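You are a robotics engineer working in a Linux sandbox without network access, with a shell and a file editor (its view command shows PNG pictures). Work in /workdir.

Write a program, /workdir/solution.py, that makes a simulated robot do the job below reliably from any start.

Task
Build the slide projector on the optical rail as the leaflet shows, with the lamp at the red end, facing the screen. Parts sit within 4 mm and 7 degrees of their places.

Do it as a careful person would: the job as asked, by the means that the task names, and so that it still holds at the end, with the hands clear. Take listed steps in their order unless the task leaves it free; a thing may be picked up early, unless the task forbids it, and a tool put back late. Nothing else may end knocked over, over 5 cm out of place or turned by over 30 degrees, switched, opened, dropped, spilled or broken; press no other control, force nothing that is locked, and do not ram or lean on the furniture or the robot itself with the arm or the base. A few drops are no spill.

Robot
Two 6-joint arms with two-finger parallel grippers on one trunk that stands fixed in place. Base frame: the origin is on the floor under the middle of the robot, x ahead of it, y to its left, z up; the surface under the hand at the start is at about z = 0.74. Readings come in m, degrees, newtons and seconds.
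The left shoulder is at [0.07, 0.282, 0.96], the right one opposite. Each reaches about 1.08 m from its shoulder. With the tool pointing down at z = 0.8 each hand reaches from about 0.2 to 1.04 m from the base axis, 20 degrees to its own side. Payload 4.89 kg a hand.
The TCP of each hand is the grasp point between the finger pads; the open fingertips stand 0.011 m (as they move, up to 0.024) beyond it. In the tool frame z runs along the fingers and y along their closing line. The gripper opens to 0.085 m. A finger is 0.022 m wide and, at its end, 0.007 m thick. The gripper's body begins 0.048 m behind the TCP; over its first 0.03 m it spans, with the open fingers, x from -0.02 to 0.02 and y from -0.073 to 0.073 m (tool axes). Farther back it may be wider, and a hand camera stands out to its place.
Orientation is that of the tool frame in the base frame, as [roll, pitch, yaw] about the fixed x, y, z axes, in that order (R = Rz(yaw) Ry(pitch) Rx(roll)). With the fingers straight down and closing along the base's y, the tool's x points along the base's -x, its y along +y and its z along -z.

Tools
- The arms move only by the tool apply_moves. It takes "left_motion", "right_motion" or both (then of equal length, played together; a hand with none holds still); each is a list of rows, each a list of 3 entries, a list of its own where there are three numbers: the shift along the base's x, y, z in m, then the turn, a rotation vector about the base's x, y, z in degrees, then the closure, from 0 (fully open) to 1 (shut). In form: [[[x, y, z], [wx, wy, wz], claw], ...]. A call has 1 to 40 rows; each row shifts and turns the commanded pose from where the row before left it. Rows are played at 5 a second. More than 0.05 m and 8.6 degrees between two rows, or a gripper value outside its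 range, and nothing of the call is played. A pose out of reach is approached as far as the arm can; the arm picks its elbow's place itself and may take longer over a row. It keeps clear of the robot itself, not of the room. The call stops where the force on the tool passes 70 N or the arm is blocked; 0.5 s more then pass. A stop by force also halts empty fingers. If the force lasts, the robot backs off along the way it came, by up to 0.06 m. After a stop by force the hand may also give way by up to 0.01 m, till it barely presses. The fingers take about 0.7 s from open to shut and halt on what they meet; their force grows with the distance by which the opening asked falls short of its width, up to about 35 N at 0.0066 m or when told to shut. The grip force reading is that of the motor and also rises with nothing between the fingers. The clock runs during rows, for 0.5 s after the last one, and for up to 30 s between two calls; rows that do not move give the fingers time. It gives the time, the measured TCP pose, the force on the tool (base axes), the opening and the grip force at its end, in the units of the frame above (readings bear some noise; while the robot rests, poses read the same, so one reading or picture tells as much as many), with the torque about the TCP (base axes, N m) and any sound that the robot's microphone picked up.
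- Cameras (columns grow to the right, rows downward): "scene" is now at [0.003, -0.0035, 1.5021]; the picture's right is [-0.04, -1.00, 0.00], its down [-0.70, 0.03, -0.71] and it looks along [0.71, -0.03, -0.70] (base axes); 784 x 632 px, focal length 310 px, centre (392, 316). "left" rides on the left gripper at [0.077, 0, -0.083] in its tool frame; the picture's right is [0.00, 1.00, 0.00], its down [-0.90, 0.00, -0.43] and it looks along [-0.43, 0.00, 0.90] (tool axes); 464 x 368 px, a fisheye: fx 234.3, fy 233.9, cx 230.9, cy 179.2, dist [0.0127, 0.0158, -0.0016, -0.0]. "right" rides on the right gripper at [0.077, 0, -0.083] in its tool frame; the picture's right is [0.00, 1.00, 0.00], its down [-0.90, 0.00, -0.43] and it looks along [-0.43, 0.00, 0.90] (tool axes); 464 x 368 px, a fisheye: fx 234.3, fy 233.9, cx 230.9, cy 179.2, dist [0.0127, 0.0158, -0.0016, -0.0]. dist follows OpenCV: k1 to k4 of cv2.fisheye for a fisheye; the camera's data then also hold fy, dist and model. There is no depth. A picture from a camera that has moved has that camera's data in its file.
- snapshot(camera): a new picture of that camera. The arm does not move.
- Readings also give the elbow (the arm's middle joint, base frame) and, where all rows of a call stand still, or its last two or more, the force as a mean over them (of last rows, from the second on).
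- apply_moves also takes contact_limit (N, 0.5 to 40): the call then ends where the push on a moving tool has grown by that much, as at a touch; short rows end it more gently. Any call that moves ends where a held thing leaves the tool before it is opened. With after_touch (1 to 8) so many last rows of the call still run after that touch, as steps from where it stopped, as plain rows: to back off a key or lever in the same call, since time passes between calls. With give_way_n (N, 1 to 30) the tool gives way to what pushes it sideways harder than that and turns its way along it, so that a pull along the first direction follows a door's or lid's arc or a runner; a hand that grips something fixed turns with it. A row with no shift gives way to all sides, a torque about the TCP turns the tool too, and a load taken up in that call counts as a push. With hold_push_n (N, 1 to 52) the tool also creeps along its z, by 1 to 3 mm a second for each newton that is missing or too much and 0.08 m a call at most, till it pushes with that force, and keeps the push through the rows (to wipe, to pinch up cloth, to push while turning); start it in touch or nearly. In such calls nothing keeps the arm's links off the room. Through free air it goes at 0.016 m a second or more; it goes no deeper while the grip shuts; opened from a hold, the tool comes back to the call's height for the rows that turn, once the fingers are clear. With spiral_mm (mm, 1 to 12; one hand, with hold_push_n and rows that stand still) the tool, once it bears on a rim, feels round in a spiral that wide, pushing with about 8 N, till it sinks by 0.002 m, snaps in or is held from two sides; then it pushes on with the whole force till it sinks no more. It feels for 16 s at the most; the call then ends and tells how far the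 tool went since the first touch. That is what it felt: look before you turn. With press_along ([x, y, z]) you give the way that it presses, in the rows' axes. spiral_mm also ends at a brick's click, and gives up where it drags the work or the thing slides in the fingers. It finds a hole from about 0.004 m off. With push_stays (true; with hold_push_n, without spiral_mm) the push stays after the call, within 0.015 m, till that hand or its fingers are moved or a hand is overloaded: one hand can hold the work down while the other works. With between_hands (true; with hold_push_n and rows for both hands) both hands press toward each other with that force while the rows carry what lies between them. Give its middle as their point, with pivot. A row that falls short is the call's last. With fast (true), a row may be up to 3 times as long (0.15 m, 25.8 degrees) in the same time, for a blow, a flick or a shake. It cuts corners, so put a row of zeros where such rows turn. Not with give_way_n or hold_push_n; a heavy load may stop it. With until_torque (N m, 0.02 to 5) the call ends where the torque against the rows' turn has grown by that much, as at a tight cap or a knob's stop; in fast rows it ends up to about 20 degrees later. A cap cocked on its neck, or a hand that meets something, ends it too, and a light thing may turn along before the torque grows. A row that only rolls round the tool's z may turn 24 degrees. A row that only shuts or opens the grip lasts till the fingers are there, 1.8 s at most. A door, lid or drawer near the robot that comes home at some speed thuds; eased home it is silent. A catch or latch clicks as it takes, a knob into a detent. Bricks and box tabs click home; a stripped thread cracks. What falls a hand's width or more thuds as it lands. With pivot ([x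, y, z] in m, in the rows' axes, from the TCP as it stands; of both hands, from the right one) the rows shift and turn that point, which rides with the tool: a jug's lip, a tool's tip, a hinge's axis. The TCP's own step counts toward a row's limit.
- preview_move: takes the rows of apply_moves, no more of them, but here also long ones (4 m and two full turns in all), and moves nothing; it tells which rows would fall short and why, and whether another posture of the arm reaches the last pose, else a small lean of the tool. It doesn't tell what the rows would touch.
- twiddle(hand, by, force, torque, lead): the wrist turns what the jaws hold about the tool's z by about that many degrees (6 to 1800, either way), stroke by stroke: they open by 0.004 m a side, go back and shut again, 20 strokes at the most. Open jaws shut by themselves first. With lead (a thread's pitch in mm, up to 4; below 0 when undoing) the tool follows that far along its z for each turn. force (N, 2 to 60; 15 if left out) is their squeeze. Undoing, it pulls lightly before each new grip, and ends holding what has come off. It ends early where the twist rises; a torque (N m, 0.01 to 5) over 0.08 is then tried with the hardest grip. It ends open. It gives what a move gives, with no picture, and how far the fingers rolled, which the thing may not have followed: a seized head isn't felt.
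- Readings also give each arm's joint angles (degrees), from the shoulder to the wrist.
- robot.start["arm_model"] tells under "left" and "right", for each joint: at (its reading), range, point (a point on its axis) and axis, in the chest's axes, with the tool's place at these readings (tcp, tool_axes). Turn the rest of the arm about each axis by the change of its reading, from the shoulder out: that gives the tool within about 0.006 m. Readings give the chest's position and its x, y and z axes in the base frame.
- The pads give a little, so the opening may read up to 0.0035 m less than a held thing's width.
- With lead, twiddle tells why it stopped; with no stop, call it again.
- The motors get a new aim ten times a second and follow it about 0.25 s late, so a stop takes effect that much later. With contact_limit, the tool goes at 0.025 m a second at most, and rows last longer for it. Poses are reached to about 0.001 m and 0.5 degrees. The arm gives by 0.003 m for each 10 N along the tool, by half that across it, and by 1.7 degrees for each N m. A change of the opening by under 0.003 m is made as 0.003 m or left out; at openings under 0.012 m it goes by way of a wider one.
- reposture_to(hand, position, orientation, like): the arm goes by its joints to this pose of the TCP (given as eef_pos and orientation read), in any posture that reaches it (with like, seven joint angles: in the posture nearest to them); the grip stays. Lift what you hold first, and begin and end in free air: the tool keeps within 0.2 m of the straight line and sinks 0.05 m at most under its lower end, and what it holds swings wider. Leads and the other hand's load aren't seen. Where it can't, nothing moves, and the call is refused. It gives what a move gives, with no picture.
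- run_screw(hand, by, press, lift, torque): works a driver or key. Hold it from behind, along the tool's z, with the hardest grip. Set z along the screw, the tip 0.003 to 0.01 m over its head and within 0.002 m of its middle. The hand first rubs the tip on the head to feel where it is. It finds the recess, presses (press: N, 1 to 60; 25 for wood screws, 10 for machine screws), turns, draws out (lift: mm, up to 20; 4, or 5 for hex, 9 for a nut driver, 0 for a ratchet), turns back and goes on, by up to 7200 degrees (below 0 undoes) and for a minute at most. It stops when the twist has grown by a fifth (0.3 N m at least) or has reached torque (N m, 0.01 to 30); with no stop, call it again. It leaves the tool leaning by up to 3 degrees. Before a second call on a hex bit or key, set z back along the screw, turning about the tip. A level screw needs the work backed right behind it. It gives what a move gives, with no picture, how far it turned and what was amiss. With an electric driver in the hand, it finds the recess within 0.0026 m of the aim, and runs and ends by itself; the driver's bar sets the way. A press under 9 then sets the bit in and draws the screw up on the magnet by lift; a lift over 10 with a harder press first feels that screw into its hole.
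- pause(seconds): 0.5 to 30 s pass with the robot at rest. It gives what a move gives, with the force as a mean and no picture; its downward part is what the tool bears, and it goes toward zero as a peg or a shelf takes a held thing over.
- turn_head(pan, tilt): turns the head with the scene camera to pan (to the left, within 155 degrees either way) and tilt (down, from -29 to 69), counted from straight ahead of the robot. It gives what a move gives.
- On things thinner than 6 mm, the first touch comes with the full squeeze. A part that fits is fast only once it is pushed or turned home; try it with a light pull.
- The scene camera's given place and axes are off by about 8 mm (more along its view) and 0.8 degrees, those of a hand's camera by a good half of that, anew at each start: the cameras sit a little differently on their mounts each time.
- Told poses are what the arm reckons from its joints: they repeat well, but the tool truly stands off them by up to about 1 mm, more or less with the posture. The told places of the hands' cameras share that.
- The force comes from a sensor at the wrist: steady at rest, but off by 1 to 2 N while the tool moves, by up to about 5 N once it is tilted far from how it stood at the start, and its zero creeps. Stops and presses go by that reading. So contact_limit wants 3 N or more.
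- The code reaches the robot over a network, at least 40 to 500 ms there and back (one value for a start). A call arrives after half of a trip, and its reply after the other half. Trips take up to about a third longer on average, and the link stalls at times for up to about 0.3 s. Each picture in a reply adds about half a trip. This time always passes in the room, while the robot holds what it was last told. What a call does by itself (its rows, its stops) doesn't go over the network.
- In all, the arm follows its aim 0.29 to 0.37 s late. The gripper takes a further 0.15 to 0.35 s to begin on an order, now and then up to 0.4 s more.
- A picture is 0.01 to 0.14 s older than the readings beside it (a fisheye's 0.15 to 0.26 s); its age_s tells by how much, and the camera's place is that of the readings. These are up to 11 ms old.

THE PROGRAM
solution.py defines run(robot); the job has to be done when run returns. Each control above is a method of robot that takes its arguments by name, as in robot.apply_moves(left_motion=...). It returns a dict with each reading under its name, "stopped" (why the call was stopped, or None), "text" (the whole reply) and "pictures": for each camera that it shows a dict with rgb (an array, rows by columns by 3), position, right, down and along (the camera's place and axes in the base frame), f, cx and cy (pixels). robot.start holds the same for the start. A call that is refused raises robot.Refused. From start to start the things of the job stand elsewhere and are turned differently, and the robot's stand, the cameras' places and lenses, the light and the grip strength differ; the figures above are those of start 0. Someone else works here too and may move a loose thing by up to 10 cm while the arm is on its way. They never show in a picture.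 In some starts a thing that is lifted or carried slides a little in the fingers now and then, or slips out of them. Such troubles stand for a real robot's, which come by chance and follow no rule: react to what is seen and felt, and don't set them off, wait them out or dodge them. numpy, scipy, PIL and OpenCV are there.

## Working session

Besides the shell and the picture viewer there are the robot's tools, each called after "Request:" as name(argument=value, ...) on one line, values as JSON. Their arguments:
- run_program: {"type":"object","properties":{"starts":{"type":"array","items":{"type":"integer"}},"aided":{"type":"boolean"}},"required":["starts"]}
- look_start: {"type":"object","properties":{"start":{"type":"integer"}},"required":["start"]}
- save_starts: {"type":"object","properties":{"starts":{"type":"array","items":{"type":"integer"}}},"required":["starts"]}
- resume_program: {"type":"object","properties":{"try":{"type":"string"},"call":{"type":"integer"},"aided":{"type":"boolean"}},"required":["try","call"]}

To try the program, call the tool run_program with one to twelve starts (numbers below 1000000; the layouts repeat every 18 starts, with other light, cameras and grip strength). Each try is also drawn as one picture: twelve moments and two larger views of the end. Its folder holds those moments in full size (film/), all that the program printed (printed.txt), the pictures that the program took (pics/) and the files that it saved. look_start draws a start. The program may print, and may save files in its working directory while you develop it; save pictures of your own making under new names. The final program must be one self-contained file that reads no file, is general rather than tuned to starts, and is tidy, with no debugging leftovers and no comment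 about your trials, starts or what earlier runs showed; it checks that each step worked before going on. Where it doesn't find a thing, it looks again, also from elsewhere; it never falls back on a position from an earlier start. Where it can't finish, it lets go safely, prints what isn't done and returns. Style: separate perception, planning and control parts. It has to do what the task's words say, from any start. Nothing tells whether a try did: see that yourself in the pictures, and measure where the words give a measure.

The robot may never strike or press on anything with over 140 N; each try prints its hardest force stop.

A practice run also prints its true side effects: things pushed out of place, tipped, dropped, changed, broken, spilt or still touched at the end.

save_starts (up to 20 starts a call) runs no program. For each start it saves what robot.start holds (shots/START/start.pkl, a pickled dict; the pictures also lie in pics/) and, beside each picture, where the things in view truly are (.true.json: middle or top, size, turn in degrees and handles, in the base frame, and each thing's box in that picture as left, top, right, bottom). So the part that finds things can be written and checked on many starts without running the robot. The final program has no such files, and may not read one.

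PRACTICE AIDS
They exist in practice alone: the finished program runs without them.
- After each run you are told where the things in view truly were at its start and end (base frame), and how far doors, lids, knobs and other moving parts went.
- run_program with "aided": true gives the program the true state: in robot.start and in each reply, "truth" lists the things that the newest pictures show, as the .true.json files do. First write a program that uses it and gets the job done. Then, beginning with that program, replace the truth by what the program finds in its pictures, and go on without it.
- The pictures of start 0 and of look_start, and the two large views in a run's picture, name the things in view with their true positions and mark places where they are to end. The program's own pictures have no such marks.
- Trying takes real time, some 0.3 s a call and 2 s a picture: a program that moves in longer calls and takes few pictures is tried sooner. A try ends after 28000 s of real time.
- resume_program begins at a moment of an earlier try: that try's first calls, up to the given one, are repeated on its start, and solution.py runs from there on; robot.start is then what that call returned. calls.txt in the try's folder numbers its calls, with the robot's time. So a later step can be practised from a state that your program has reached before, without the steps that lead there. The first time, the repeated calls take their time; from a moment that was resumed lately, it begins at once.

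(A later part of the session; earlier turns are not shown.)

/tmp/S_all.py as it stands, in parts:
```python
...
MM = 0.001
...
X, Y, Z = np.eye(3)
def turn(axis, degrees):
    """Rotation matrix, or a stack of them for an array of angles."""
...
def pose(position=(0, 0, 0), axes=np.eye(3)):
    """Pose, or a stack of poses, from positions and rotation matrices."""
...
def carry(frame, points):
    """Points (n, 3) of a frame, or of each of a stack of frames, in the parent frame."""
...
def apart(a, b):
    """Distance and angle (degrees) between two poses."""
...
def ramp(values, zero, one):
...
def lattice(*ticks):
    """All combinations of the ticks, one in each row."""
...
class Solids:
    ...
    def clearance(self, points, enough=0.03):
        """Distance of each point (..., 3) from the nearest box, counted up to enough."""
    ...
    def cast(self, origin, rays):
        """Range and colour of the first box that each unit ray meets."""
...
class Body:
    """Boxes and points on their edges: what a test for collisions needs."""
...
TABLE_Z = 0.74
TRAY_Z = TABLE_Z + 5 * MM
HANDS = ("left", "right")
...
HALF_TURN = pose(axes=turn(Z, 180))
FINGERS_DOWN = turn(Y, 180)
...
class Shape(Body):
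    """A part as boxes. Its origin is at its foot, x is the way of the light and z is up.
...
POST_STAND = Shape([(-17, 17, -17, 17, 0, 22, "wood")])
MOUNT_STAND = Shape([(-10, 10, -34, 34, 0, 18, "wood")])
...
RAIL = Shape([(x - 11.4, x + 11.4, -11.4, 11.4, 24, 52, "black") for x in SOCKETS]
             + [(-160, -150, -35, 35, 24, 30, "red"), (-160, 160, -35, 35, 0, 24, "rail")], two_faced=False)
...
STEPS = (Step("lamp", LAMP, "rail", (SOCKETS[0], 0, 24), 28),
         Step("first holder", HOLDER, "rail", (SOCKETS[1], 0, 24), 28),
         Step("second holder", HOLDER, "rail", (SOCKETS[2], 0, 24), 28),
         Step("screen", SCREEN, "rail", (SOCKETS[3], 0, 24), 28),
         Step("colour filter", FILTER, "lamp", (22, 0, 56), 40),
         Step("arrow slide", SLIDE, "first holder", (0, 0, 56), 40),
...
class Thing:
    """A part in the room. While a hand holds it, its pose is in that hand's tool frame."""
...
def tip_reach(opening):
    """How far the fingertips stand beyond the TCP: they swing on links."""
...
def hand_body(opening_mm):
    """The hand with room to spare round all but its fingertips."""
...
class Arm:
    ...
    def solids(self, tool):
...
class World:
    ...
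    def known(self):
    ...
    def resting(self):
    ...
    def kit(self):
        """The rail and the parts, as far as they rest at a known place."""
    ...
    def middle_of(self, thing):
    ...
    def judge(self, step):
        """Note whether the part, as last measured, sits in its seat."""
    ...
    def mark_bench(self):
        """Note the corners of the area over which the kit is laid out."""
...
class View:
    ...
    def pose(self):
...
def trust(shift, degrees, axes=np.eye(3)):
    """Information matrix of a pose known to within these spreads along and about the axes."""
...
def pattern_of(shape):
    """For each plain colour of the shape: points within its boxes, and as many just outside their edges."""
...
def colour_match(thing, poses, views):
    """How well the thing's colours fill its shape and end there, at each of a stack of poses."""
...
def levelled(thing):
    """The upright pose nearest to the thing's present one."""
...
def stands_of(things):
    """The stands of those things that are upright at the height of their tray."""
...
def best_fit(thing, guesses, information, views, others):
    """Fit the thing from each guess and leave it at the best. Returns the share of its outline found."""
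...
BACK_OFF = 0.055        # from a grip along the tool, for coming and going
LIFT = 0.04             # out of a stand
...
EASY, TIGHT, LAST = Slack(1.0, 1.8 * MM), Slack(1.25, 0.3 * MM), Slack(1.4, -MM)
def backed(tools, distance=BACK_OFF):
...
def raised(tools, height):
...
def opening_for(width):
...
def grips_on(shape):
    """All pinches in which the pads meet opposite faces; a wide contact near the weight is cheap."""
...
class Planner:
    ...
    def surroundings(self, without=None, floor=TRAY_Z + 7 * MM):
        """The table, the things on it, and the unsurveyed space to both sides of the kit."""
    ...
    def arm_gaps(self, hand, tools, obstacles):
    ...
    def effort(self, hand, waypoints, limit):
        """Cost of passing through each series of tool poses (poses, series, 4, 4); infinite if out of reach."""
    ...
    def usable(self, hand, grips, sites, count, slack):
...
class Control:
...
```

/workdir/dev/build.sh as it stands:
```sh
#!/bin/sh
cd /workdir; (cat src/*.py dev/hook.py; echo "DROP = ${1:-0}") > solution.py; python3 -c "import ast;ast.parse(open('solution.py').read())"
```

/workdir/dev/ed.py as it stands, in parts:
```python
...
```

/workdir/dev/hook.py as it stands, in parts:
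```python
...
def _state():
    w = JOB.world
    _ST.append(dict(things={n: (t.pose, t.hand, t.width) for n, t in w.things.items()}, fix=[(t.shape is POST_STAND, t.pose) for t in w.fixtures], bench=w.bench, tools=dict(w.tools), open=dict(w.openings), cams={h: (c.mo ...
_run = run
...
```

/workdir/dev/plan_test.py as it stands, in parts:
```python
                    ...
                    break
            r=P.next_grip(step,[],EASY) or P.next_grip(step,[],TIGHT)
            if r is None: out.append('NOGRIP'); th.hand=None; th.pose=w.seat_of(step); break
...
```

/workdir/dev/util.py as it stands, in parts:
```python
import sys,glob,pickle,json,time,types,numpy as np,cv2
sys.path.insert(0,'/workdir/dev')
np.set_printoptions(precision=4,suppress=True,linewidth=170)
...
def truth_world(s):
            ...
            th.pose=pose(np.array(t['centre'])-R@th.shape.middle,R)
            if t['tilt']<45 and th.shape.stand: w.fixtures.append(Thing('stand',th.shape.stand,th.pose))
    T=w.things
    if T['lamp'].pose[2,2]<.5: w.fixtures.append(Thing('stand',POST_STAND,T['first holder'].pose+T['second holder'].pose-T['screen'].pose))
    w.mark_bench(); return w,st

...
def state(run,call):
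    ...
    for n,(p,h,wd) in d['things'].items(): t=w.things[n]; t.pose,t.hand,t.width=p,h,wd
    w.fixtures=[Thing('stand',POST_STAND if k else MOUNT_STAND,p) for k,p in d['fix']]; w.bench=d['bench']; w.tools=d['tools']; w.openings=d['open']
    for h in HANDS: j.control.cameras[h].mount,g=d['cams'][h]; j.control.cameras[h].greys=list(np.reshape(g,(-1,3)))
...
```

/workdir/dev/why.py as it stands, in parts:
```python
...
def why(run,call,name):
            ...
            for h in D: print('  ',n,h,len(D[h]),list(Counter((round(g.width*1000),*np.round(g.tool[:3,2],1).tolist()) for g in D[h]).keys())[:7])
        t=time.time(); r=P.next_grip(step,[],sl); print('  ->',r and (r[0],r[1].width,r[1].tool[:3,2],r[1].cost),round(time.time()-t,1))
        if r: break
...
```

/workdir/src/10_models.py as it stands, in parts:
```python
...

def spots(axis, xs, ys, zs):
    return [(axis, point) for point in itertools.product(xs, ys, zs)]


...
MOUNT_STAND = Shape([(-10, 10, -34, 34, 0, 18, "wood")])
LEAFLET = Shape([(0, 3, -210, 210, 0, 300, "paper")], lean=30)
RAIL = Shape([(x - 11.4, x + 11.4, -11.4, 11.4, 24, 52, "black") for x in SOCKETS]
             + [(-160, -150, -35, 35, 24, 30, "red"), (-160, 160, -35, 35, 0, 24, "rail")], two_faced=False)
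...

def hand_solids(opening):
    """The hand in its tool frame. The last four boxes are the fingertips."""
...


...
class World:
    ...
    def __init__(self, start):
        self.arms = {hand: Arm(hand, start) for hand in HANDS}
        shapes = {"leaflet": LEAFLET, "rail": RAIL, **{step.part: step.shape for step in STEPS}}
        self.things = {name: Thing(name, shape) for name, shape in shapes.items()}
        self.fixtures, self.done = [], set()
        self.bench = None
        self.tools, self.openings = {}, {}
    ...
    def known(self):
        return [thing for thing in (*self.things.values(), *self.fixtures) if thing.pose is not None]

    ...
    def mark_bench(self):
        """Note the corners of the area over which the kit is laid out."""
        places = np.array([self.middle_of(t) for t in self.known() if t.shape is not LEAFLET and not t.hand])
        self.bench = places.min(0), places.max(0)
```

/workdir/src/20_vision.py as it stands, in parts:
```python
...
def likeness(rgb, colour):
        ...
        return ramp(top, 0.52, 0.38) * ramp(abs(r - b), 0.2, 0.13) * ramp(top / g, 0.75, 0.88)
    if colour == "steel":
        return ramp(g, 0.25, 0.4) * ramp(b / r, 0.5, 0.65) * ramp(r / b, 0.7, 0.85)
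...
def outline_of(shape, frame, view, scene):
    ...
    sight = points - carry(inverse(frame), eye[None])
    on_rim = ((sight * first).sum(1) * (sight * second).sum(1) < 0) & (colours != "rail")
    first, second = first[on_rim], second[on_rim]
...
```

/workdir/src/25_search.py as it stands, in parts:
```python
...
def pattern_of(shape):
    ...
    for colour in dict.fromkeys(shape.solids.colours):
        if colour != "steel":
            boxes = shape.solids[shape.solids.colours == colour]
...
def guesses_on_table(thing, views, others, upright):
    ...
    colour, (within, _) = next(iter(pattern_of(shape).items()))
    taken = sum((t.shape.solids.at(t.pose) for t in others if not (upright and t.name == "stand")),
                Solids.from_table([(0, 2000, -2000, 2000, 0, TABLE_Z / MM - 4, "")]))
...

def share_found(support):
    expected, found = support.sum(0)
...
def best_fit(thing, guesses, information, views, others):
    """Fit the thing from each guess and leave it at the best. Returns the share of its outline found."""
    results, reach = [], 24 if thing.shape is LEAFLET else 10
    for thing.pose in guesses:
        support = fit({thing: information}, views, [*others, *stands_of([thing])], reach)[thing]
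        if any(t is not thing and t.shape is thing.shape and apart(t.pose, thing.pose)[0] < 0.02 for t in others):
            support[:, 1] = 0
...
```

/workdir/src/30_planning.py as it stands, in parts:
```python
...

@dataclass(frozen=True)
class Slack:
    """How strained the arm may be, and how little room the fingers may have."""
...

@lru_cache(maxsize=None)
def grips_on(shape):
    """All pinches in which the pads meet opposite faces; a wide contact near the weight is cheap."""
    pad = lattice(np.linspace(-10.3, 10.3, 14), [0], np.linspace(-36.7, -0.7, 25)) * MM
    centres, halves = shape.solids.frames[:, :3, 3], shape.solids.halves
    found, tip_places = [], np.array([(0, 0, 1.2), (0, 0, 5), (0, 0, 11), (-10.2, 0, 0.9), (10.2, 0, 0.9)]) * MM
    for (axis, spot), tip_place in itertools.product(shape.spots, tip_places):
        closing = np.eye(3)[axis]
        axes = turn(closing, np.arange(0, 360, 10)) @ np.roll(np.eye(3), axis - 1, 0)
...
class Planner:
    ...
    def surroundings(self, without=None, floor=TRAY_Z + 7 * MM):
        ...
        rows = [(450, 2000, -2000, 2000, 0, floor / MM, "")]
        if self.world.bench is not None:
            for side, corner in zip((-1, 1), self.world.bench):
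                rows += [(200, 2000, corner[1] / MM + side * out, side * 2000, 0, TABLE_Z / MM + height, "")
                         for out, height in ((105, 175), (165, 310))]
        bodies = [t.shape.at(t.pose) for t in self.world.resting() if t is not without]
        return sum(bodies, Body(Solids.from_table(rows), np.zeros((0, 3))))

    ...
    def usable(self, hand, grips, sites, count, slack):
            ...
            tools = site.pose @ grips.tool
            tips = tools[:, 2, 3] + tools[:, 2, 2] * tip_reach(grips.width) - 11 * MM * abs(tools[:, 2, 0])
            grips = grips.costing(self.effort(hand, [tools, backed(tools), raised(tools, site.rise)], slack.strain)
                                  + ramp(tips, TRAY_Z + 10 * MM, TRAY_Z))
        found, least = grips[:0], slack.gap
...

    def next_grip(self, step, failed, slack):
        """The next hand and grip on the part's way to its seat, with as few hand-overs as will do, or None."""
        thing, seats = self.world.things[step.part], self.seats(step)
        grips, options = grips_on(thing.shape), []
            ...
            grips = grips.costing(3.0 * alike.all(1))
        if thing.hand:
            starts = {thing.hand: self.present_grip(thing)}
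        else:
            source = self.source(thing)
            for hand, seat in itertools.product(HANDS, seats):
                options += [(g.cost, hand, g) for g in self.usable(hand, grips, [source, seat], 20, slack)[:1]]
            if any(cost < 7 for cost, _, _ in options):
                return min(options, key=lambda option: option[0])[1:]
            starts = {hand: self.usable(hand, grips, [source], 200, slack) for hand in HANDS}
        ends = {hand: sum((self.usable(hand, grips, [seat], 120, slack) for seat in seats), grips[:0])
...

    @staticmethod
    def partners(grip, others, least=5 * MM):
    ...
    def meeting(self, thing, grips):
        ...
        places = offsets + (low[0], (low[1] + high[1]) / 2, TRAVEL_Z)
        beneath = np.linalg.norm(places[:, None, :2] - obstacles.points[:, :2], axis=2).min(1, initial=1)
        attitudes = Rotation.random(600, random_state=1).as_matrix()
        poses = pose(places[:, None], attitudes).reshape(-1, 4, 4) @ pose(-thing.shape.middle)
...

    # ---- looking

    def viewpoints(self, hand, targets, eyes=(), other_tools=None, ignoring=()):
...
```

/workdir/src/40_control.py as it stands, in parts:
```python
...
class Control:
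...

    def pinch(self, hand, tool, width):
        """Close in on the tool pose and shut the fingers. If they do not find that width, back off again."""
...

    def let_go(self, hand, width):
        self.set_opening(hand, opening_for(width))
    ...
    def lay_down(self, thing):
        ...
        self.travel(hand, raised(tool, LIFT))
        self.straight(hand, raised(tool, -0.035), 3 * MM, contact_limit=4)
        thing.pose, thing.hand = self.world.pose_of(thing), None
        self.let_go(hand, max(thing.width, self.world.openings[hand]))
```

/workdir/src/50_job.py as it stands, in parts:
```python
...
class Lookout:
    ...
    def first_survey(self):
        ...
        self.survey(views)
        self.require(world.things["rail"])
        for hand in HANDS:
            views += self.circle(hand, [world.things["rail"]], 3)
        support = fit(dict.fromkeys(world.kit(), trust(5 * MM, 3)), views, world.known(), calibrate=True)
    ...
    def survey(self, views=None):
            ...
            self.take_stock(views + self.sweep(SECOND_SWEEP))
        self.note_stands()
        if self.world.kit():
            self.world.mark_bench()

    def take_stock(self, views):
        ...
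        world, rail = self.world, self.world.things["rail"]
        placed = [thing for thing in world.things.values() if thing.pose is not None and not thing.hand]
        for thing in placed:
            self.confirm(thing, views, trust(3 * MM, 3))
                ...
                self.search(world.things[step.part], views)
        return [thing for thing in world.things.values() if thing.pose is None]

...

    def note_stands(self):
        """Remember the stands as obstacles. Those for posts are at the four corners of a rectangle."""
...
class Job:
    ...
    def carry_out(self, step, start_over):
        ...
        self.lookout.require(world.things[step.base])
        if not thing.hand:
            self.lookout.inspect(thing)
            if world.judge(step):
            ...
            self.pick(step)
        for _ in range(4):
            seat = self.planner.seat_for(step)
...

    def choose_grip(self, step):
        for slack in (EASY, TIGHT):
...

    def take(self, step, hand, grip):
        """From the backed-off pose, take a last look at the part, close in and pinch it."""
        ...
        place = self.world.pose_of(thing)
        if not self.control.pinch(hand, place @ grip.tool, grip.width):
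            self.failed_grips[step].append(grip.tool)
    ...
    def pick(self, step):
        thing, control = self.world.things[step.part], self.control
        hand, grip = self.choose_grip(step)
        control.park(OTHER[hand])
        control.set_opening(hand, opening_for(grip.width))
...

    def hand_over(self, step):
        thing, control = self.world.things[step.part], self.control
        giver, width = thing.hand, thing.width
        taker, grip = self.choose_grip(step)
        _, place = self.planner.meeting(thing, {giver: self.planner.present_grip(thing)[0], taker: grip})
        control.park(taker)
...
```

View /workdir/v/a.png

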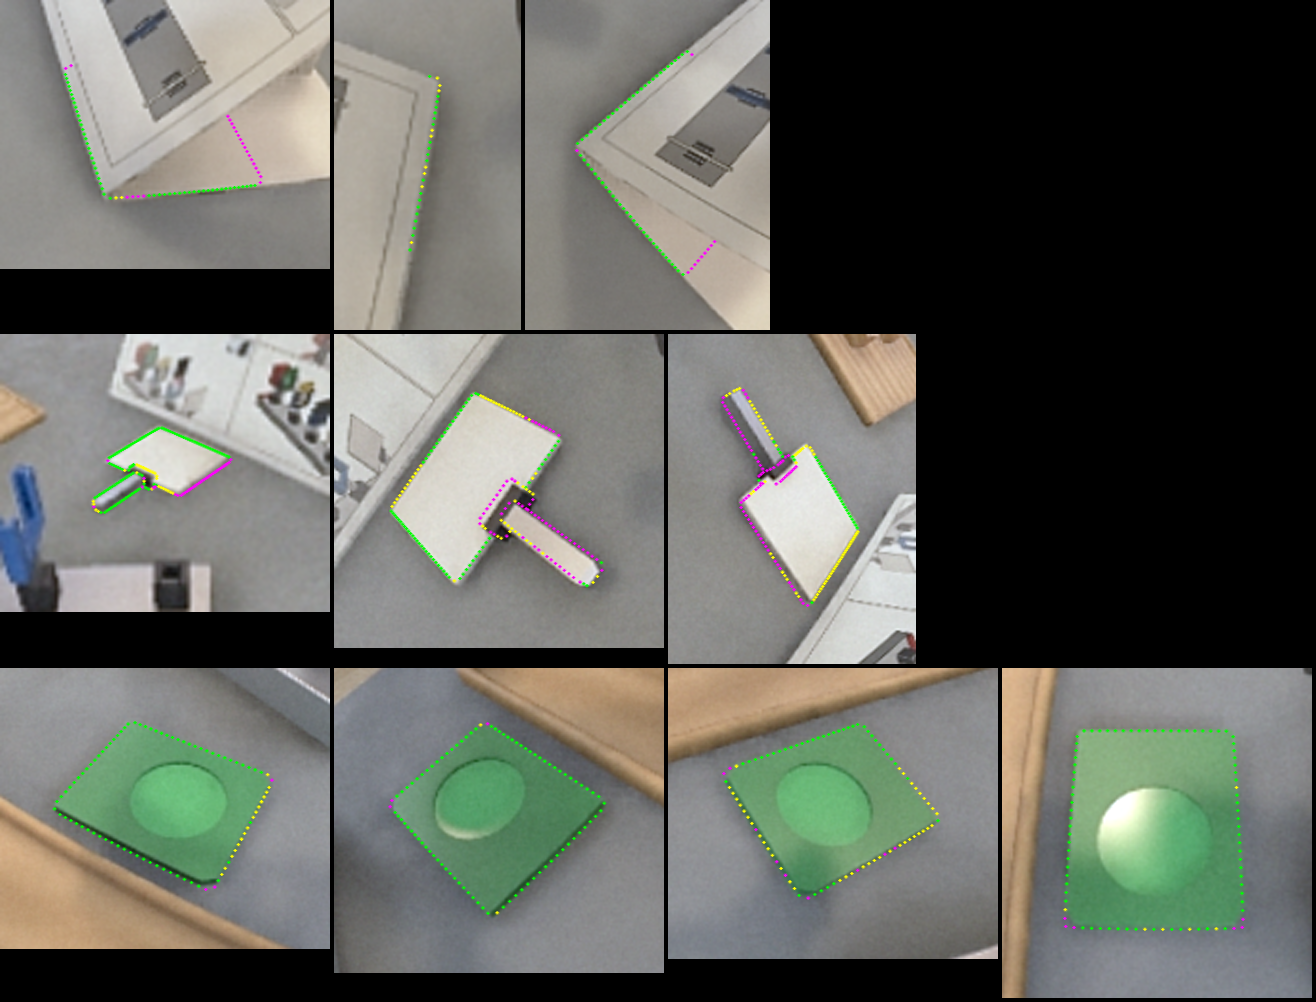

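```bash
cd /workdir && cat > /tmp/e.py <<'EOF'
import sys; sys.path.insert(0,'/workdir/dev')
from ed import *
# ---- models
rep(M,'''def spots(axis''','''def tray_with(stand, places):
    """A wooden tray with a rim, and with a stand at each place."""
    (x, y, z), rim = stand.high / MM, (0, 12, "wood")
    return Shape([(-130, 130, -160, 160, 0, 5, "wood"), (-130, -125, -160, 160, *rim), (125, 130, -160, 160, *rim),
                  (-130, 130, -160, -155, *rim), (-130, 130, 155, 160, *rim)]
                 + [(a - x, a + x, b - y, b + y, 5, 5 + z, "wood") for a, b in places], two_faced=False)


def spots(axis''')
rep(M,'''LEAFLET = Shape([(0, 3, -210, 210, 0, 300, "paper")], lean=30)
''','''STAND_PLACES = {POST_STAND: lattice((-50, 50), (-70, 60)), MOUNT_STAND: lattice((-65, 0, 65), [-40])}
TRAYS = {tray_with(stand, places): stand for stand, places in STAND_PLACES.items()}
LEAFLET = Shape([(0, 3, -210, 210, 0, 300, "paper"), (3, 130, -207, 207, 3, 297, "")], lean=30)
''')
rep(M,'''        shapes = {"leaflet": LEAFLET, "rail": RAIL, **{step.part: step.shape for step in STEPS}}
        self.things = {name: Thing(name, shape) for name, shape in shapes.items()}
        self.fixtures, self.done = [], set()
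''','''        shapes = {"leaflet": LEAFLET, "rail": RAIL, **{step.part: step.shape for step in STEPS}}
        self.things = {name: Thing(name, shape) for name, shape in shapes.items()}
        self.trays, self.done = [Thing("tray", shape) for shape in TRAYS], set()
''')
rep(M,'*self.fixtures)','*self.trays)')
rep(M,'''        """Note the corners of the area over which the kit is laid out."""
        places = np.array([self.middle_of(t) for t in self.known() if t.shape is not LEAFLET and not t.hand])
        self.bench = places.min(0), places.max(0)''','''        """Note the corners of the area over which the kit is laid out."""
        places = np.array([self.middle_of(thing) for thing in self.kit()])
        self.bench = places.min(0), places.max(0)''')
# ---- vision
rep(V,'''    if colour == "steel":''','''    if colour == "wood":
        return ramp(b / r, 0.82, 0.72) * ramp(g / r, 0.55, 0.65) * ramp(g / r, 0.97, 0.9)
    if colour == "steel":''')
rep(V,'& (colours != "rail")','& ~np.isin(colours, ("rail", ""))')
rep(Q,'if colour != "steel":','if colour not in ("steel", ""):')
rep(Q,'if not (upright and t.name == "stand")),','if not (upright and t.shape.solids.colours[0] == "wood")),')
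rep(Q,'''def share_found''','''def guesses_under(tray, parts, views):
    """Likely poses of a tray, from the parts that stand on it."""
    kind = TRAYS[tray.shape]
    poses = np.array([levelled(replace(tray, pose=stand.pose @ facing @ pose((-x * MM, -y * MM, 0))))
                      for stand in stands_of(parts) if stand.shape is kind
                      for facing in kind.facings for x, y in STAND_PLACES[kind]])
    return poses[np.argsort(-colour_match(tray, poses, views))[:6]] if len(poses) else poses


def share_found''')
rep(Q,'''    results, reach = [], 24 if thing.shape is LEAFLET else 10
''','''    results, reach = [], 24 if thing.shape is LEAFLET else 10
    within = next(iter(pattern_of(thing.shape).values()))[0]
    taken = [t.shape.solids.at(t.pose) for t in others if t is not thing and not t.hand]
''')
rep(Q,'''        if any(t is not thing and t.shape is thing.shape and apart(t.pose, thing.pose)[0] < 0.02 for t in others):''',
'''        if any(np.mean(solids.clearance(carry(thing.pose, within)) < -MM) > 0.4 for solids in taken):''')
# ---- planner
rep(P,'''        if self.world.bench is not None:
            for side, corner in zip((-1, 1), self.world.bench):
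                rows += [(200, 2000, corner[1] / MM + side * out, side * 2000, 0, TABLE_Z / MM + height, "")
                         for out, height in ((105, 175), (165, 310))]
''','''        if self.world.bench is not None:
            across = [place[1] / MM for place in (*self.world.bench, *map(self.world.middle_of, self.world.kit()))]
            for side, end in ((-1, min(across)), (1, max(across))):
                rows += [(200, 2000, end + side * out, side * 2000, 0, TABLE_Z / MM + height, "")
                         for out, height in ((105, 175), (165, 310))]
''')
rep(P,'''        bodies = [t.shape.at(t.pose) for t in self.world.resting() if t is not without]
''','''        bodies = [above_floor(t.shape).at(t.pose) for t in self.world.resting() if t is not without]
''')
rep(P,'''@dataclass
class Site:''','''@lru_cache(maxsize=None)
def above_floor(shape):
    """What of the shape is in the way: of a tray, all but its floor."""
    return Body(shape.solids[1:]) if shape in TRAYS else shape


@dataclass
class Site:''')
rep(P,'''        beneath = np.linalg.norm(places[:, None, :2] - obstacles.points[:, :2], axis=2).min(1, initial=1)
''','''        tall = obstacles.points[obstacles.points[:, 2] > TABLE_Z + 0.02]
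        beneath = np.linalg.norm(places[:, None, :2] - tall[:, :2], axis=2).min(1, initial=1)
''')
rep(P,'''    # ---- looking
''','''    def drag(self, thing):
        """Hand, tool pose and shift with which shut fingertips draw a fallen thing into the open, or None."""
        source, middle = self.source(thing), self.world.middle_of(thing)
        headings, lengths = lattice(np.arange(0, 360, 20), (0.04, 0.08, 0.13)).T
        obstacles, options = self.surroundings(thing, floor=0), []
        least = min(0, thing.shape.gaps(thing.pose[None], obstacles)[0]) - 0.5 * MM
        for shift in turn(Z, headings) @ X * lengths[:, None]:
            slide = pose(np.linspace(0, 1, 16)[:, None] * shift)
            gaps = thing.shape.gaps(slide @ thing.pose, obstacles)
            if gaps.min() > least and middle[0] + shift[0] > self.world.bench[0][0] - 0.02:
                site = replace(source, pose=slide[-1] @ thing.pose)
                costs = [g.cost for h in HANDS for g in self.usable(h, grips_on(thing.shape), [site], 1, EASY)[:1]]
                options.append((min([20, *costs]) + 10 * shift[0] - 40 * gaps[-1], slide))
        above = carry(thing.pose, thing.shape.mass_centre + lattice(*[(0, -0.012, 0.012)] * 3)) + 0.2 * Z
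        depths = np.array([thing.shape.solids.at(thing.pose).cast(point, -Z[None])[0][0] for point in above])
        top = (above - np.outer(np.minimum(depths, 0.2), Z))[np.isfinite(depths).argmax()]
        yaw, lean = lattice(np.arange(-90, 91, 15), np.arange(0, 61, 10)).T
        tools = pose(top, turn(Z, yaw) @ turn(Y, -lean) @ FINGERS_DOWN)
        tools = backed(tools @ pose(np.outer(lean > 0, X) * 11 * MM), tip_reach(0))
        tools = np.concatenate([tools, tools @ HALF_TURN])
        for (_, slide), hand in itertools.product(sorted(options, key=lambda option: option[0]), HANDS):
            ways = np.concatenate([slide[::3, None] @ tools, [raised(tools, LIFT), raised(slide[-1] @ tools, LIFT)]])
            cost = self.effort(hand, ways, TIGHT.strain)
            for k in np.argsort(cost)[:np.isfinite(cost).sum()]:
                if min(*hand_body(0).gaps(ways[:, k], obstacles), *self.arm_gaps(hand, ways[:, k], obstacles)) > 2 * MM:
                    return hand, tools[k], slide[-1, :3, 3]
        return None

    # ---- looking
''')
# ---- control
between(C,'    def pinch(','    def let_go','''    def touch_down(self, hand, depth):
        """Lower the tool by up to this depth, till it meets something."""
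        self.straight(hand, raised(self.world.tools[hand], -depth), 1.5 * MM, contact_limit=4)

    def pinch(self, hand, tool, width, flush):
        """Close in on the tool pose and shut the fingers. If they do not find that width, back off again.

        For a flush pinch the fingertips first feel for the table, so that they close right on it.
        """
        self.straight(hand, backed(tool, BACK_OFF - 8 * MM))
        self.straight(hand, tool, 4 * MM, contact_limit=5)
        if apart(self.world.tools[hand], tool)[0] < 2.5 * MM:
            if flush:
                self.touch_down(hand, 12 * MM)
                log('touched', self.world.tools[hand][2, 3] - tool[2, 3], self.reply[f'{hand}_force'])
                growth = tip_reach(width) - tip_reach(self.world.openings[hand])
                self.straight(hand, raised(self.world.tools[hand], -growth * tool[2, 2] - 0.3 * MM))
            self.set_opening(hand, 0)
            log('grasp', hand, width, self.world.openings[hand], self.reply[f'{hand}_force'], self.reply[f"{hand}_gripper_force"])
            if max(EMPTY, width - 4.5 * MM) < self.world.openings[hand] < width + 3 * MM:
                return True
            self.set_opening(hand, opening_for(width))
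        self.straight(hand, backed(tool))
        return False

    def drag(self, hand, tool, shift):
        """Set the shut fingertips on a thing and draw it along the table under a light push."""
        self.set_opening(hand, 0)
        self.approach(hand, raised(tool, LIFT))
        self.touch_down(hand, LIFT + 6 * MM)
        self.straight(hand, pose(shift) @ self.world.tools[hand], 4 * MM, hold_push_n=5, press_along=[0, 0, -1])
        self.straight(hand, raised(self.world.tools[hand], LIFT))

''')
rep(C,'''        self.straight(hand, raised(tool, -0.035), 3 * MM, contact_limit=4)
''','''        self.straight(hand, tool)
        self.touch_down(hand, 0.04)
''')
# ---- job
between(J,'    def note_stands(','    @staticmethod','''    def find_tray(self, tray, views):
        guesses = guesses_under(tray, self.world.kit(), views)
        if len(guesses):
            share = best_fit(tray, guesses, trust(MM, (0.2, 0.2, 1)), views, self.world.resting())
            log('tray', share, tray.pose[:3, 3], tray.pose[:3, 1])

''')
rep(J,'''        self.note_stands()
        if self.world.kit():
            self.world.mark_bench()
''','')
rep(J,'''        self.require(world.things["rail"])
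        for hand''','''        self.require(world.things["rail"])
        world.mark_bench()
        for hand''')
rep(J,'''        placed = [thing for thing in world.things.values() if thing.pose is not None and not thing.hand]
''','''        placed = world.resting()
''')
rep(J,'''        return [thing for thing in world.things.values() if thing.pose is None]''','''        for tray in world.trays:
            if tray.pose is None:
                self.find_tray(tray, views)
        return [thing for thing in world.things.values() if thing.pose is None]''')
between(J,'        if not thing.hand:\n            self.lookout.inspect(thing)','        for _ in range(4):','''        if thing.hand:
            self.lookout.watch(thing, self.lookout.marks_on([thing]))
            self.lookout.measure_held(thing)
        else:
            self.lookout.inspect(thing)
            if world.judge(step):
                return
            self.pick(step)
''')
between(J,'    def choose_grip','    def take(','')
rep(J,'''        if not self.control.pinch(hand, place @ grip.tool, grip.width):''','''        bottom = carry(place, thing.shape.points)[:, 2].min()
        flush = bottom < TRAY_Z + 3 * MM and tip_height(place @ grip.tool, grip.width) < bottom + 2.5 * MM
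        if not self.control.pinch(hand, place @ grip.tool, grip.width, flush):''')
rep(J,'''        hand, grip = self.choose_grip(step)
''','''        choice = self.planner.next_grip(step, self.failed_grips[step])
        if choice is None:
            self.draw_out(thing)
            raise Setback(f"the {thing.name} lay where no grip leads it to its seat")
        hand, grip = choice
        log('grip', hand, grip.width, grip.tool[:3, 2], grip.tool[:3, 3], grip.cost)
''')
rep(J,'''    def hand_over(''','''    def draw_out(self, thing):
        """Draw a thing that lies on the table to where the fingers can get at it."""
        self.control.withdraw()
        plan = None if stands_of([thing]) else self.planner.drag(thing)
        log('drag', plan and (plan[0], plan[1][:3, 2], plan[2]))
        if plan:
            self.control.drag(*plan)

    def hand_over(''')
rep(J,'''        taker, grip = self.choose_grip(step)
''','''        choice = self.planner.next_grip(step, self.failed_grips[step])
        if choice is None:
            raise Setback(f"the other hand finds no grip on the {thing.name}")
        taker, grip = choice
        log('grip', taker, grip.width, grip.tool[:3, 2], grip.tool[:3, 3], grip.cost)
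''')
rep(P,'''    def next_grip(self, step, failed, slack):
        """The next hand and grip on the part's way to its seat, with as few hand-overs as will do, or None."""
''','''    def next_grip(self, step, failed):
        """The next hand and grip on the part's way to its seat, with as few hand-overs as will do, or None."""
        return self.best_grip(step, failed, EASY) or self.best_grip(step, failed, TIGHT)

    def best_grip(self, step, failed, slack):
''')
rep(P,'''            tips = tools[:, 2, 3] + tools[:, 2, 2] * tip_reach(grips.width) - 11 * MM * abs(tools[:, 2, 0])
''','')
rep(P,'ramp(tips, TRAY_Z','ramp(tip_height(tools, grips.width), TRAY_Z')
rep(M,'''def hand_solids(''','''def tip_height(tools, opening):
    """Height of the lower corners of the fingertips."""
    return tools[..., 2, 3] + tools[..., 2, 2] * tip_reach(opening) - 11 * MM * abs(tools[..., 2, 0])


def hand_solids(''')
# ---- dev
rep('dev/hook.py','fix=[(t.shape is POST_STAND, t.pose) for t in w.fixtures]','trays=[t.pose for t in w.trays]')
rep('dev/util.py',"""    w.fixtures=[Thing('stand',POST_STAND if k else MOUNT_STAND,p) for k,p in d['fix']]; w.bench""","""    for t,p in zip(w.trays,d.get('trays') or [t.pose for t in truth_world(int(run.split('start')[1])%18)[0].trays]): t.pose=p
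    w.bench""")
rep('dev/util.py',"""            if t['tilt']<45 and th.shape.stand: w.fixtures.append(Thing('stand',th.shape.stand,th.pose))
""","")
between('dev/util.py',"    if T['lamp'].pose[2,2]<.5","    w.mark_bench()","""    w.trays[0].pose=T['screen'].pose@pose((.05,.07,-.005)); w.trays[1].pose=T['colour filter'].pose@pose((0,.04,-.005))
""")
rep('dev/plan_test.py','P.next_grip(step,[],EASY) or P.next_grip(step,[],TIGHT)','P.next_grip(step,[])')
rep('dev/why.py','P.next_grip(','P.best_grip(')
EOF
python3 /tmp/e.py; cat > /tmp/t.py <<'EOF'
import sys,re; sys.path.insert(0,'/workdir/dev')
from at import *
S.log=lambda *a: print(*a) if a[0] in('tray','search') else 0
ims=[]
for run in ('013_start8','013_start14','012_start24'):
    w,V=at(run,'',26,10,41); j=state(run,41); w=j.world
    for v,h in zip(V,['left']*5+['right']*5): v.camera=j.control.cameras[h]
    for t in w.trays: print('true',t.pose[:3,3],t.pose[:3,1]); t.pose=None
    w.things['leaflet'].pose=None
    t0=time.time(); j.lookout.take_stock(V); print(time.time()-t0)
    ims+=[overlay(V[0],[w.trays[0]],others=w.known(),size=420),overlay(V[9],[w.trays[1]],others=w.known(),size=420)]
cv2.imwrite('/workdir/v/a.png',grid(ims,3))
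for run,c,n in (('013_start8',295,'screen'),('012_start30',285,'arrow slide'),('013_start14',309,'colour filter')):
    j=state(run,c); t0=time.time(); r=j.planner.drag(j.world.things[n]); print(r and (r[0],r[1][:3,2],r[1][:3,3],r[2]),time.time()-t0)
w,V=at('013_start0','',330,10,329); j=state('013_start0',329); j.lookout.take_stock(V); print(j.world.middle_of(j.world.things['screen']))
EOF
python3 /tmp/t.py
```

```text
true [0.876 0.26  0.74 ] [1. 0. 0.]
true [ 0.877  -0.3867  0.74  ] [ 0.9998 -0.0175  0.    ]
search leaflet 0.9570469798657718
tray 0.8118556701030928 [0.8822 0.2606 0.7378] [ 0.9999 -0.0025 -0.01  ]
tray 0.8142235123367199 [ 0.8823 -0.3868  0.735 ] [ 0.9996 -0.0159 -0.024 ]
4.346020698547363
true [0.7889 0.3722 0.74  ] [0.9998 0.0175 0.    ]
true [ 0.775  -0.2433  0.74  ] [0.9998 0.0175 0.    ]
search leaflet 0.9718137254901961
tray 0.7888138862102217 [0.791  0.3735 0.736 ] [-0.9998 -0.0163  0.0087]
tray 0.7661157024793388 [ 0.7788 -0.2455  0.7358] [ 0.9999  0.0128 -0.0079]
4.54143214225769
true [0.7871 0.2528 0.74  ] [ 0.9998 -0.0175  0.    ]
true [ 0.7707 -0.4641  0.74  ] [0.9925 0.1219 0.    ]
search leaflet 0.9558282208588957
tray 0.7758318739054291 [0.7905 0.2518 0.7372] [-0.9998  0.0182  0.0079]
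tray 0.7462834489593657 [ 0.7735 -0.4662  0.7372] [ 0.9928  0.1198 -0.0037]
4.511358976364136
('left', array([ 0.6634, -0.383 , -0.6428]), array([1.0282, 0.0007, 0.7546]), array([-0.0996,  0.0836,  0.    ])) 1.3309125900268555
('left', array([ 0.433, -0.25 , -0.866]), array([1.0197, 0.2074, 0.7594]), array([-0.1222,  0.0445,  0.    ])) 0.8557615280151367
('left', array([ 0.,  0., -1.]), array([0.701 , 0.206 , 0.7691]), array([ 0.0376, -0.0137,  0.    ])) 0.9582962989807129
search screen 0.9364944961896697
[ 0.7951 -0.1057  0.7445]
```

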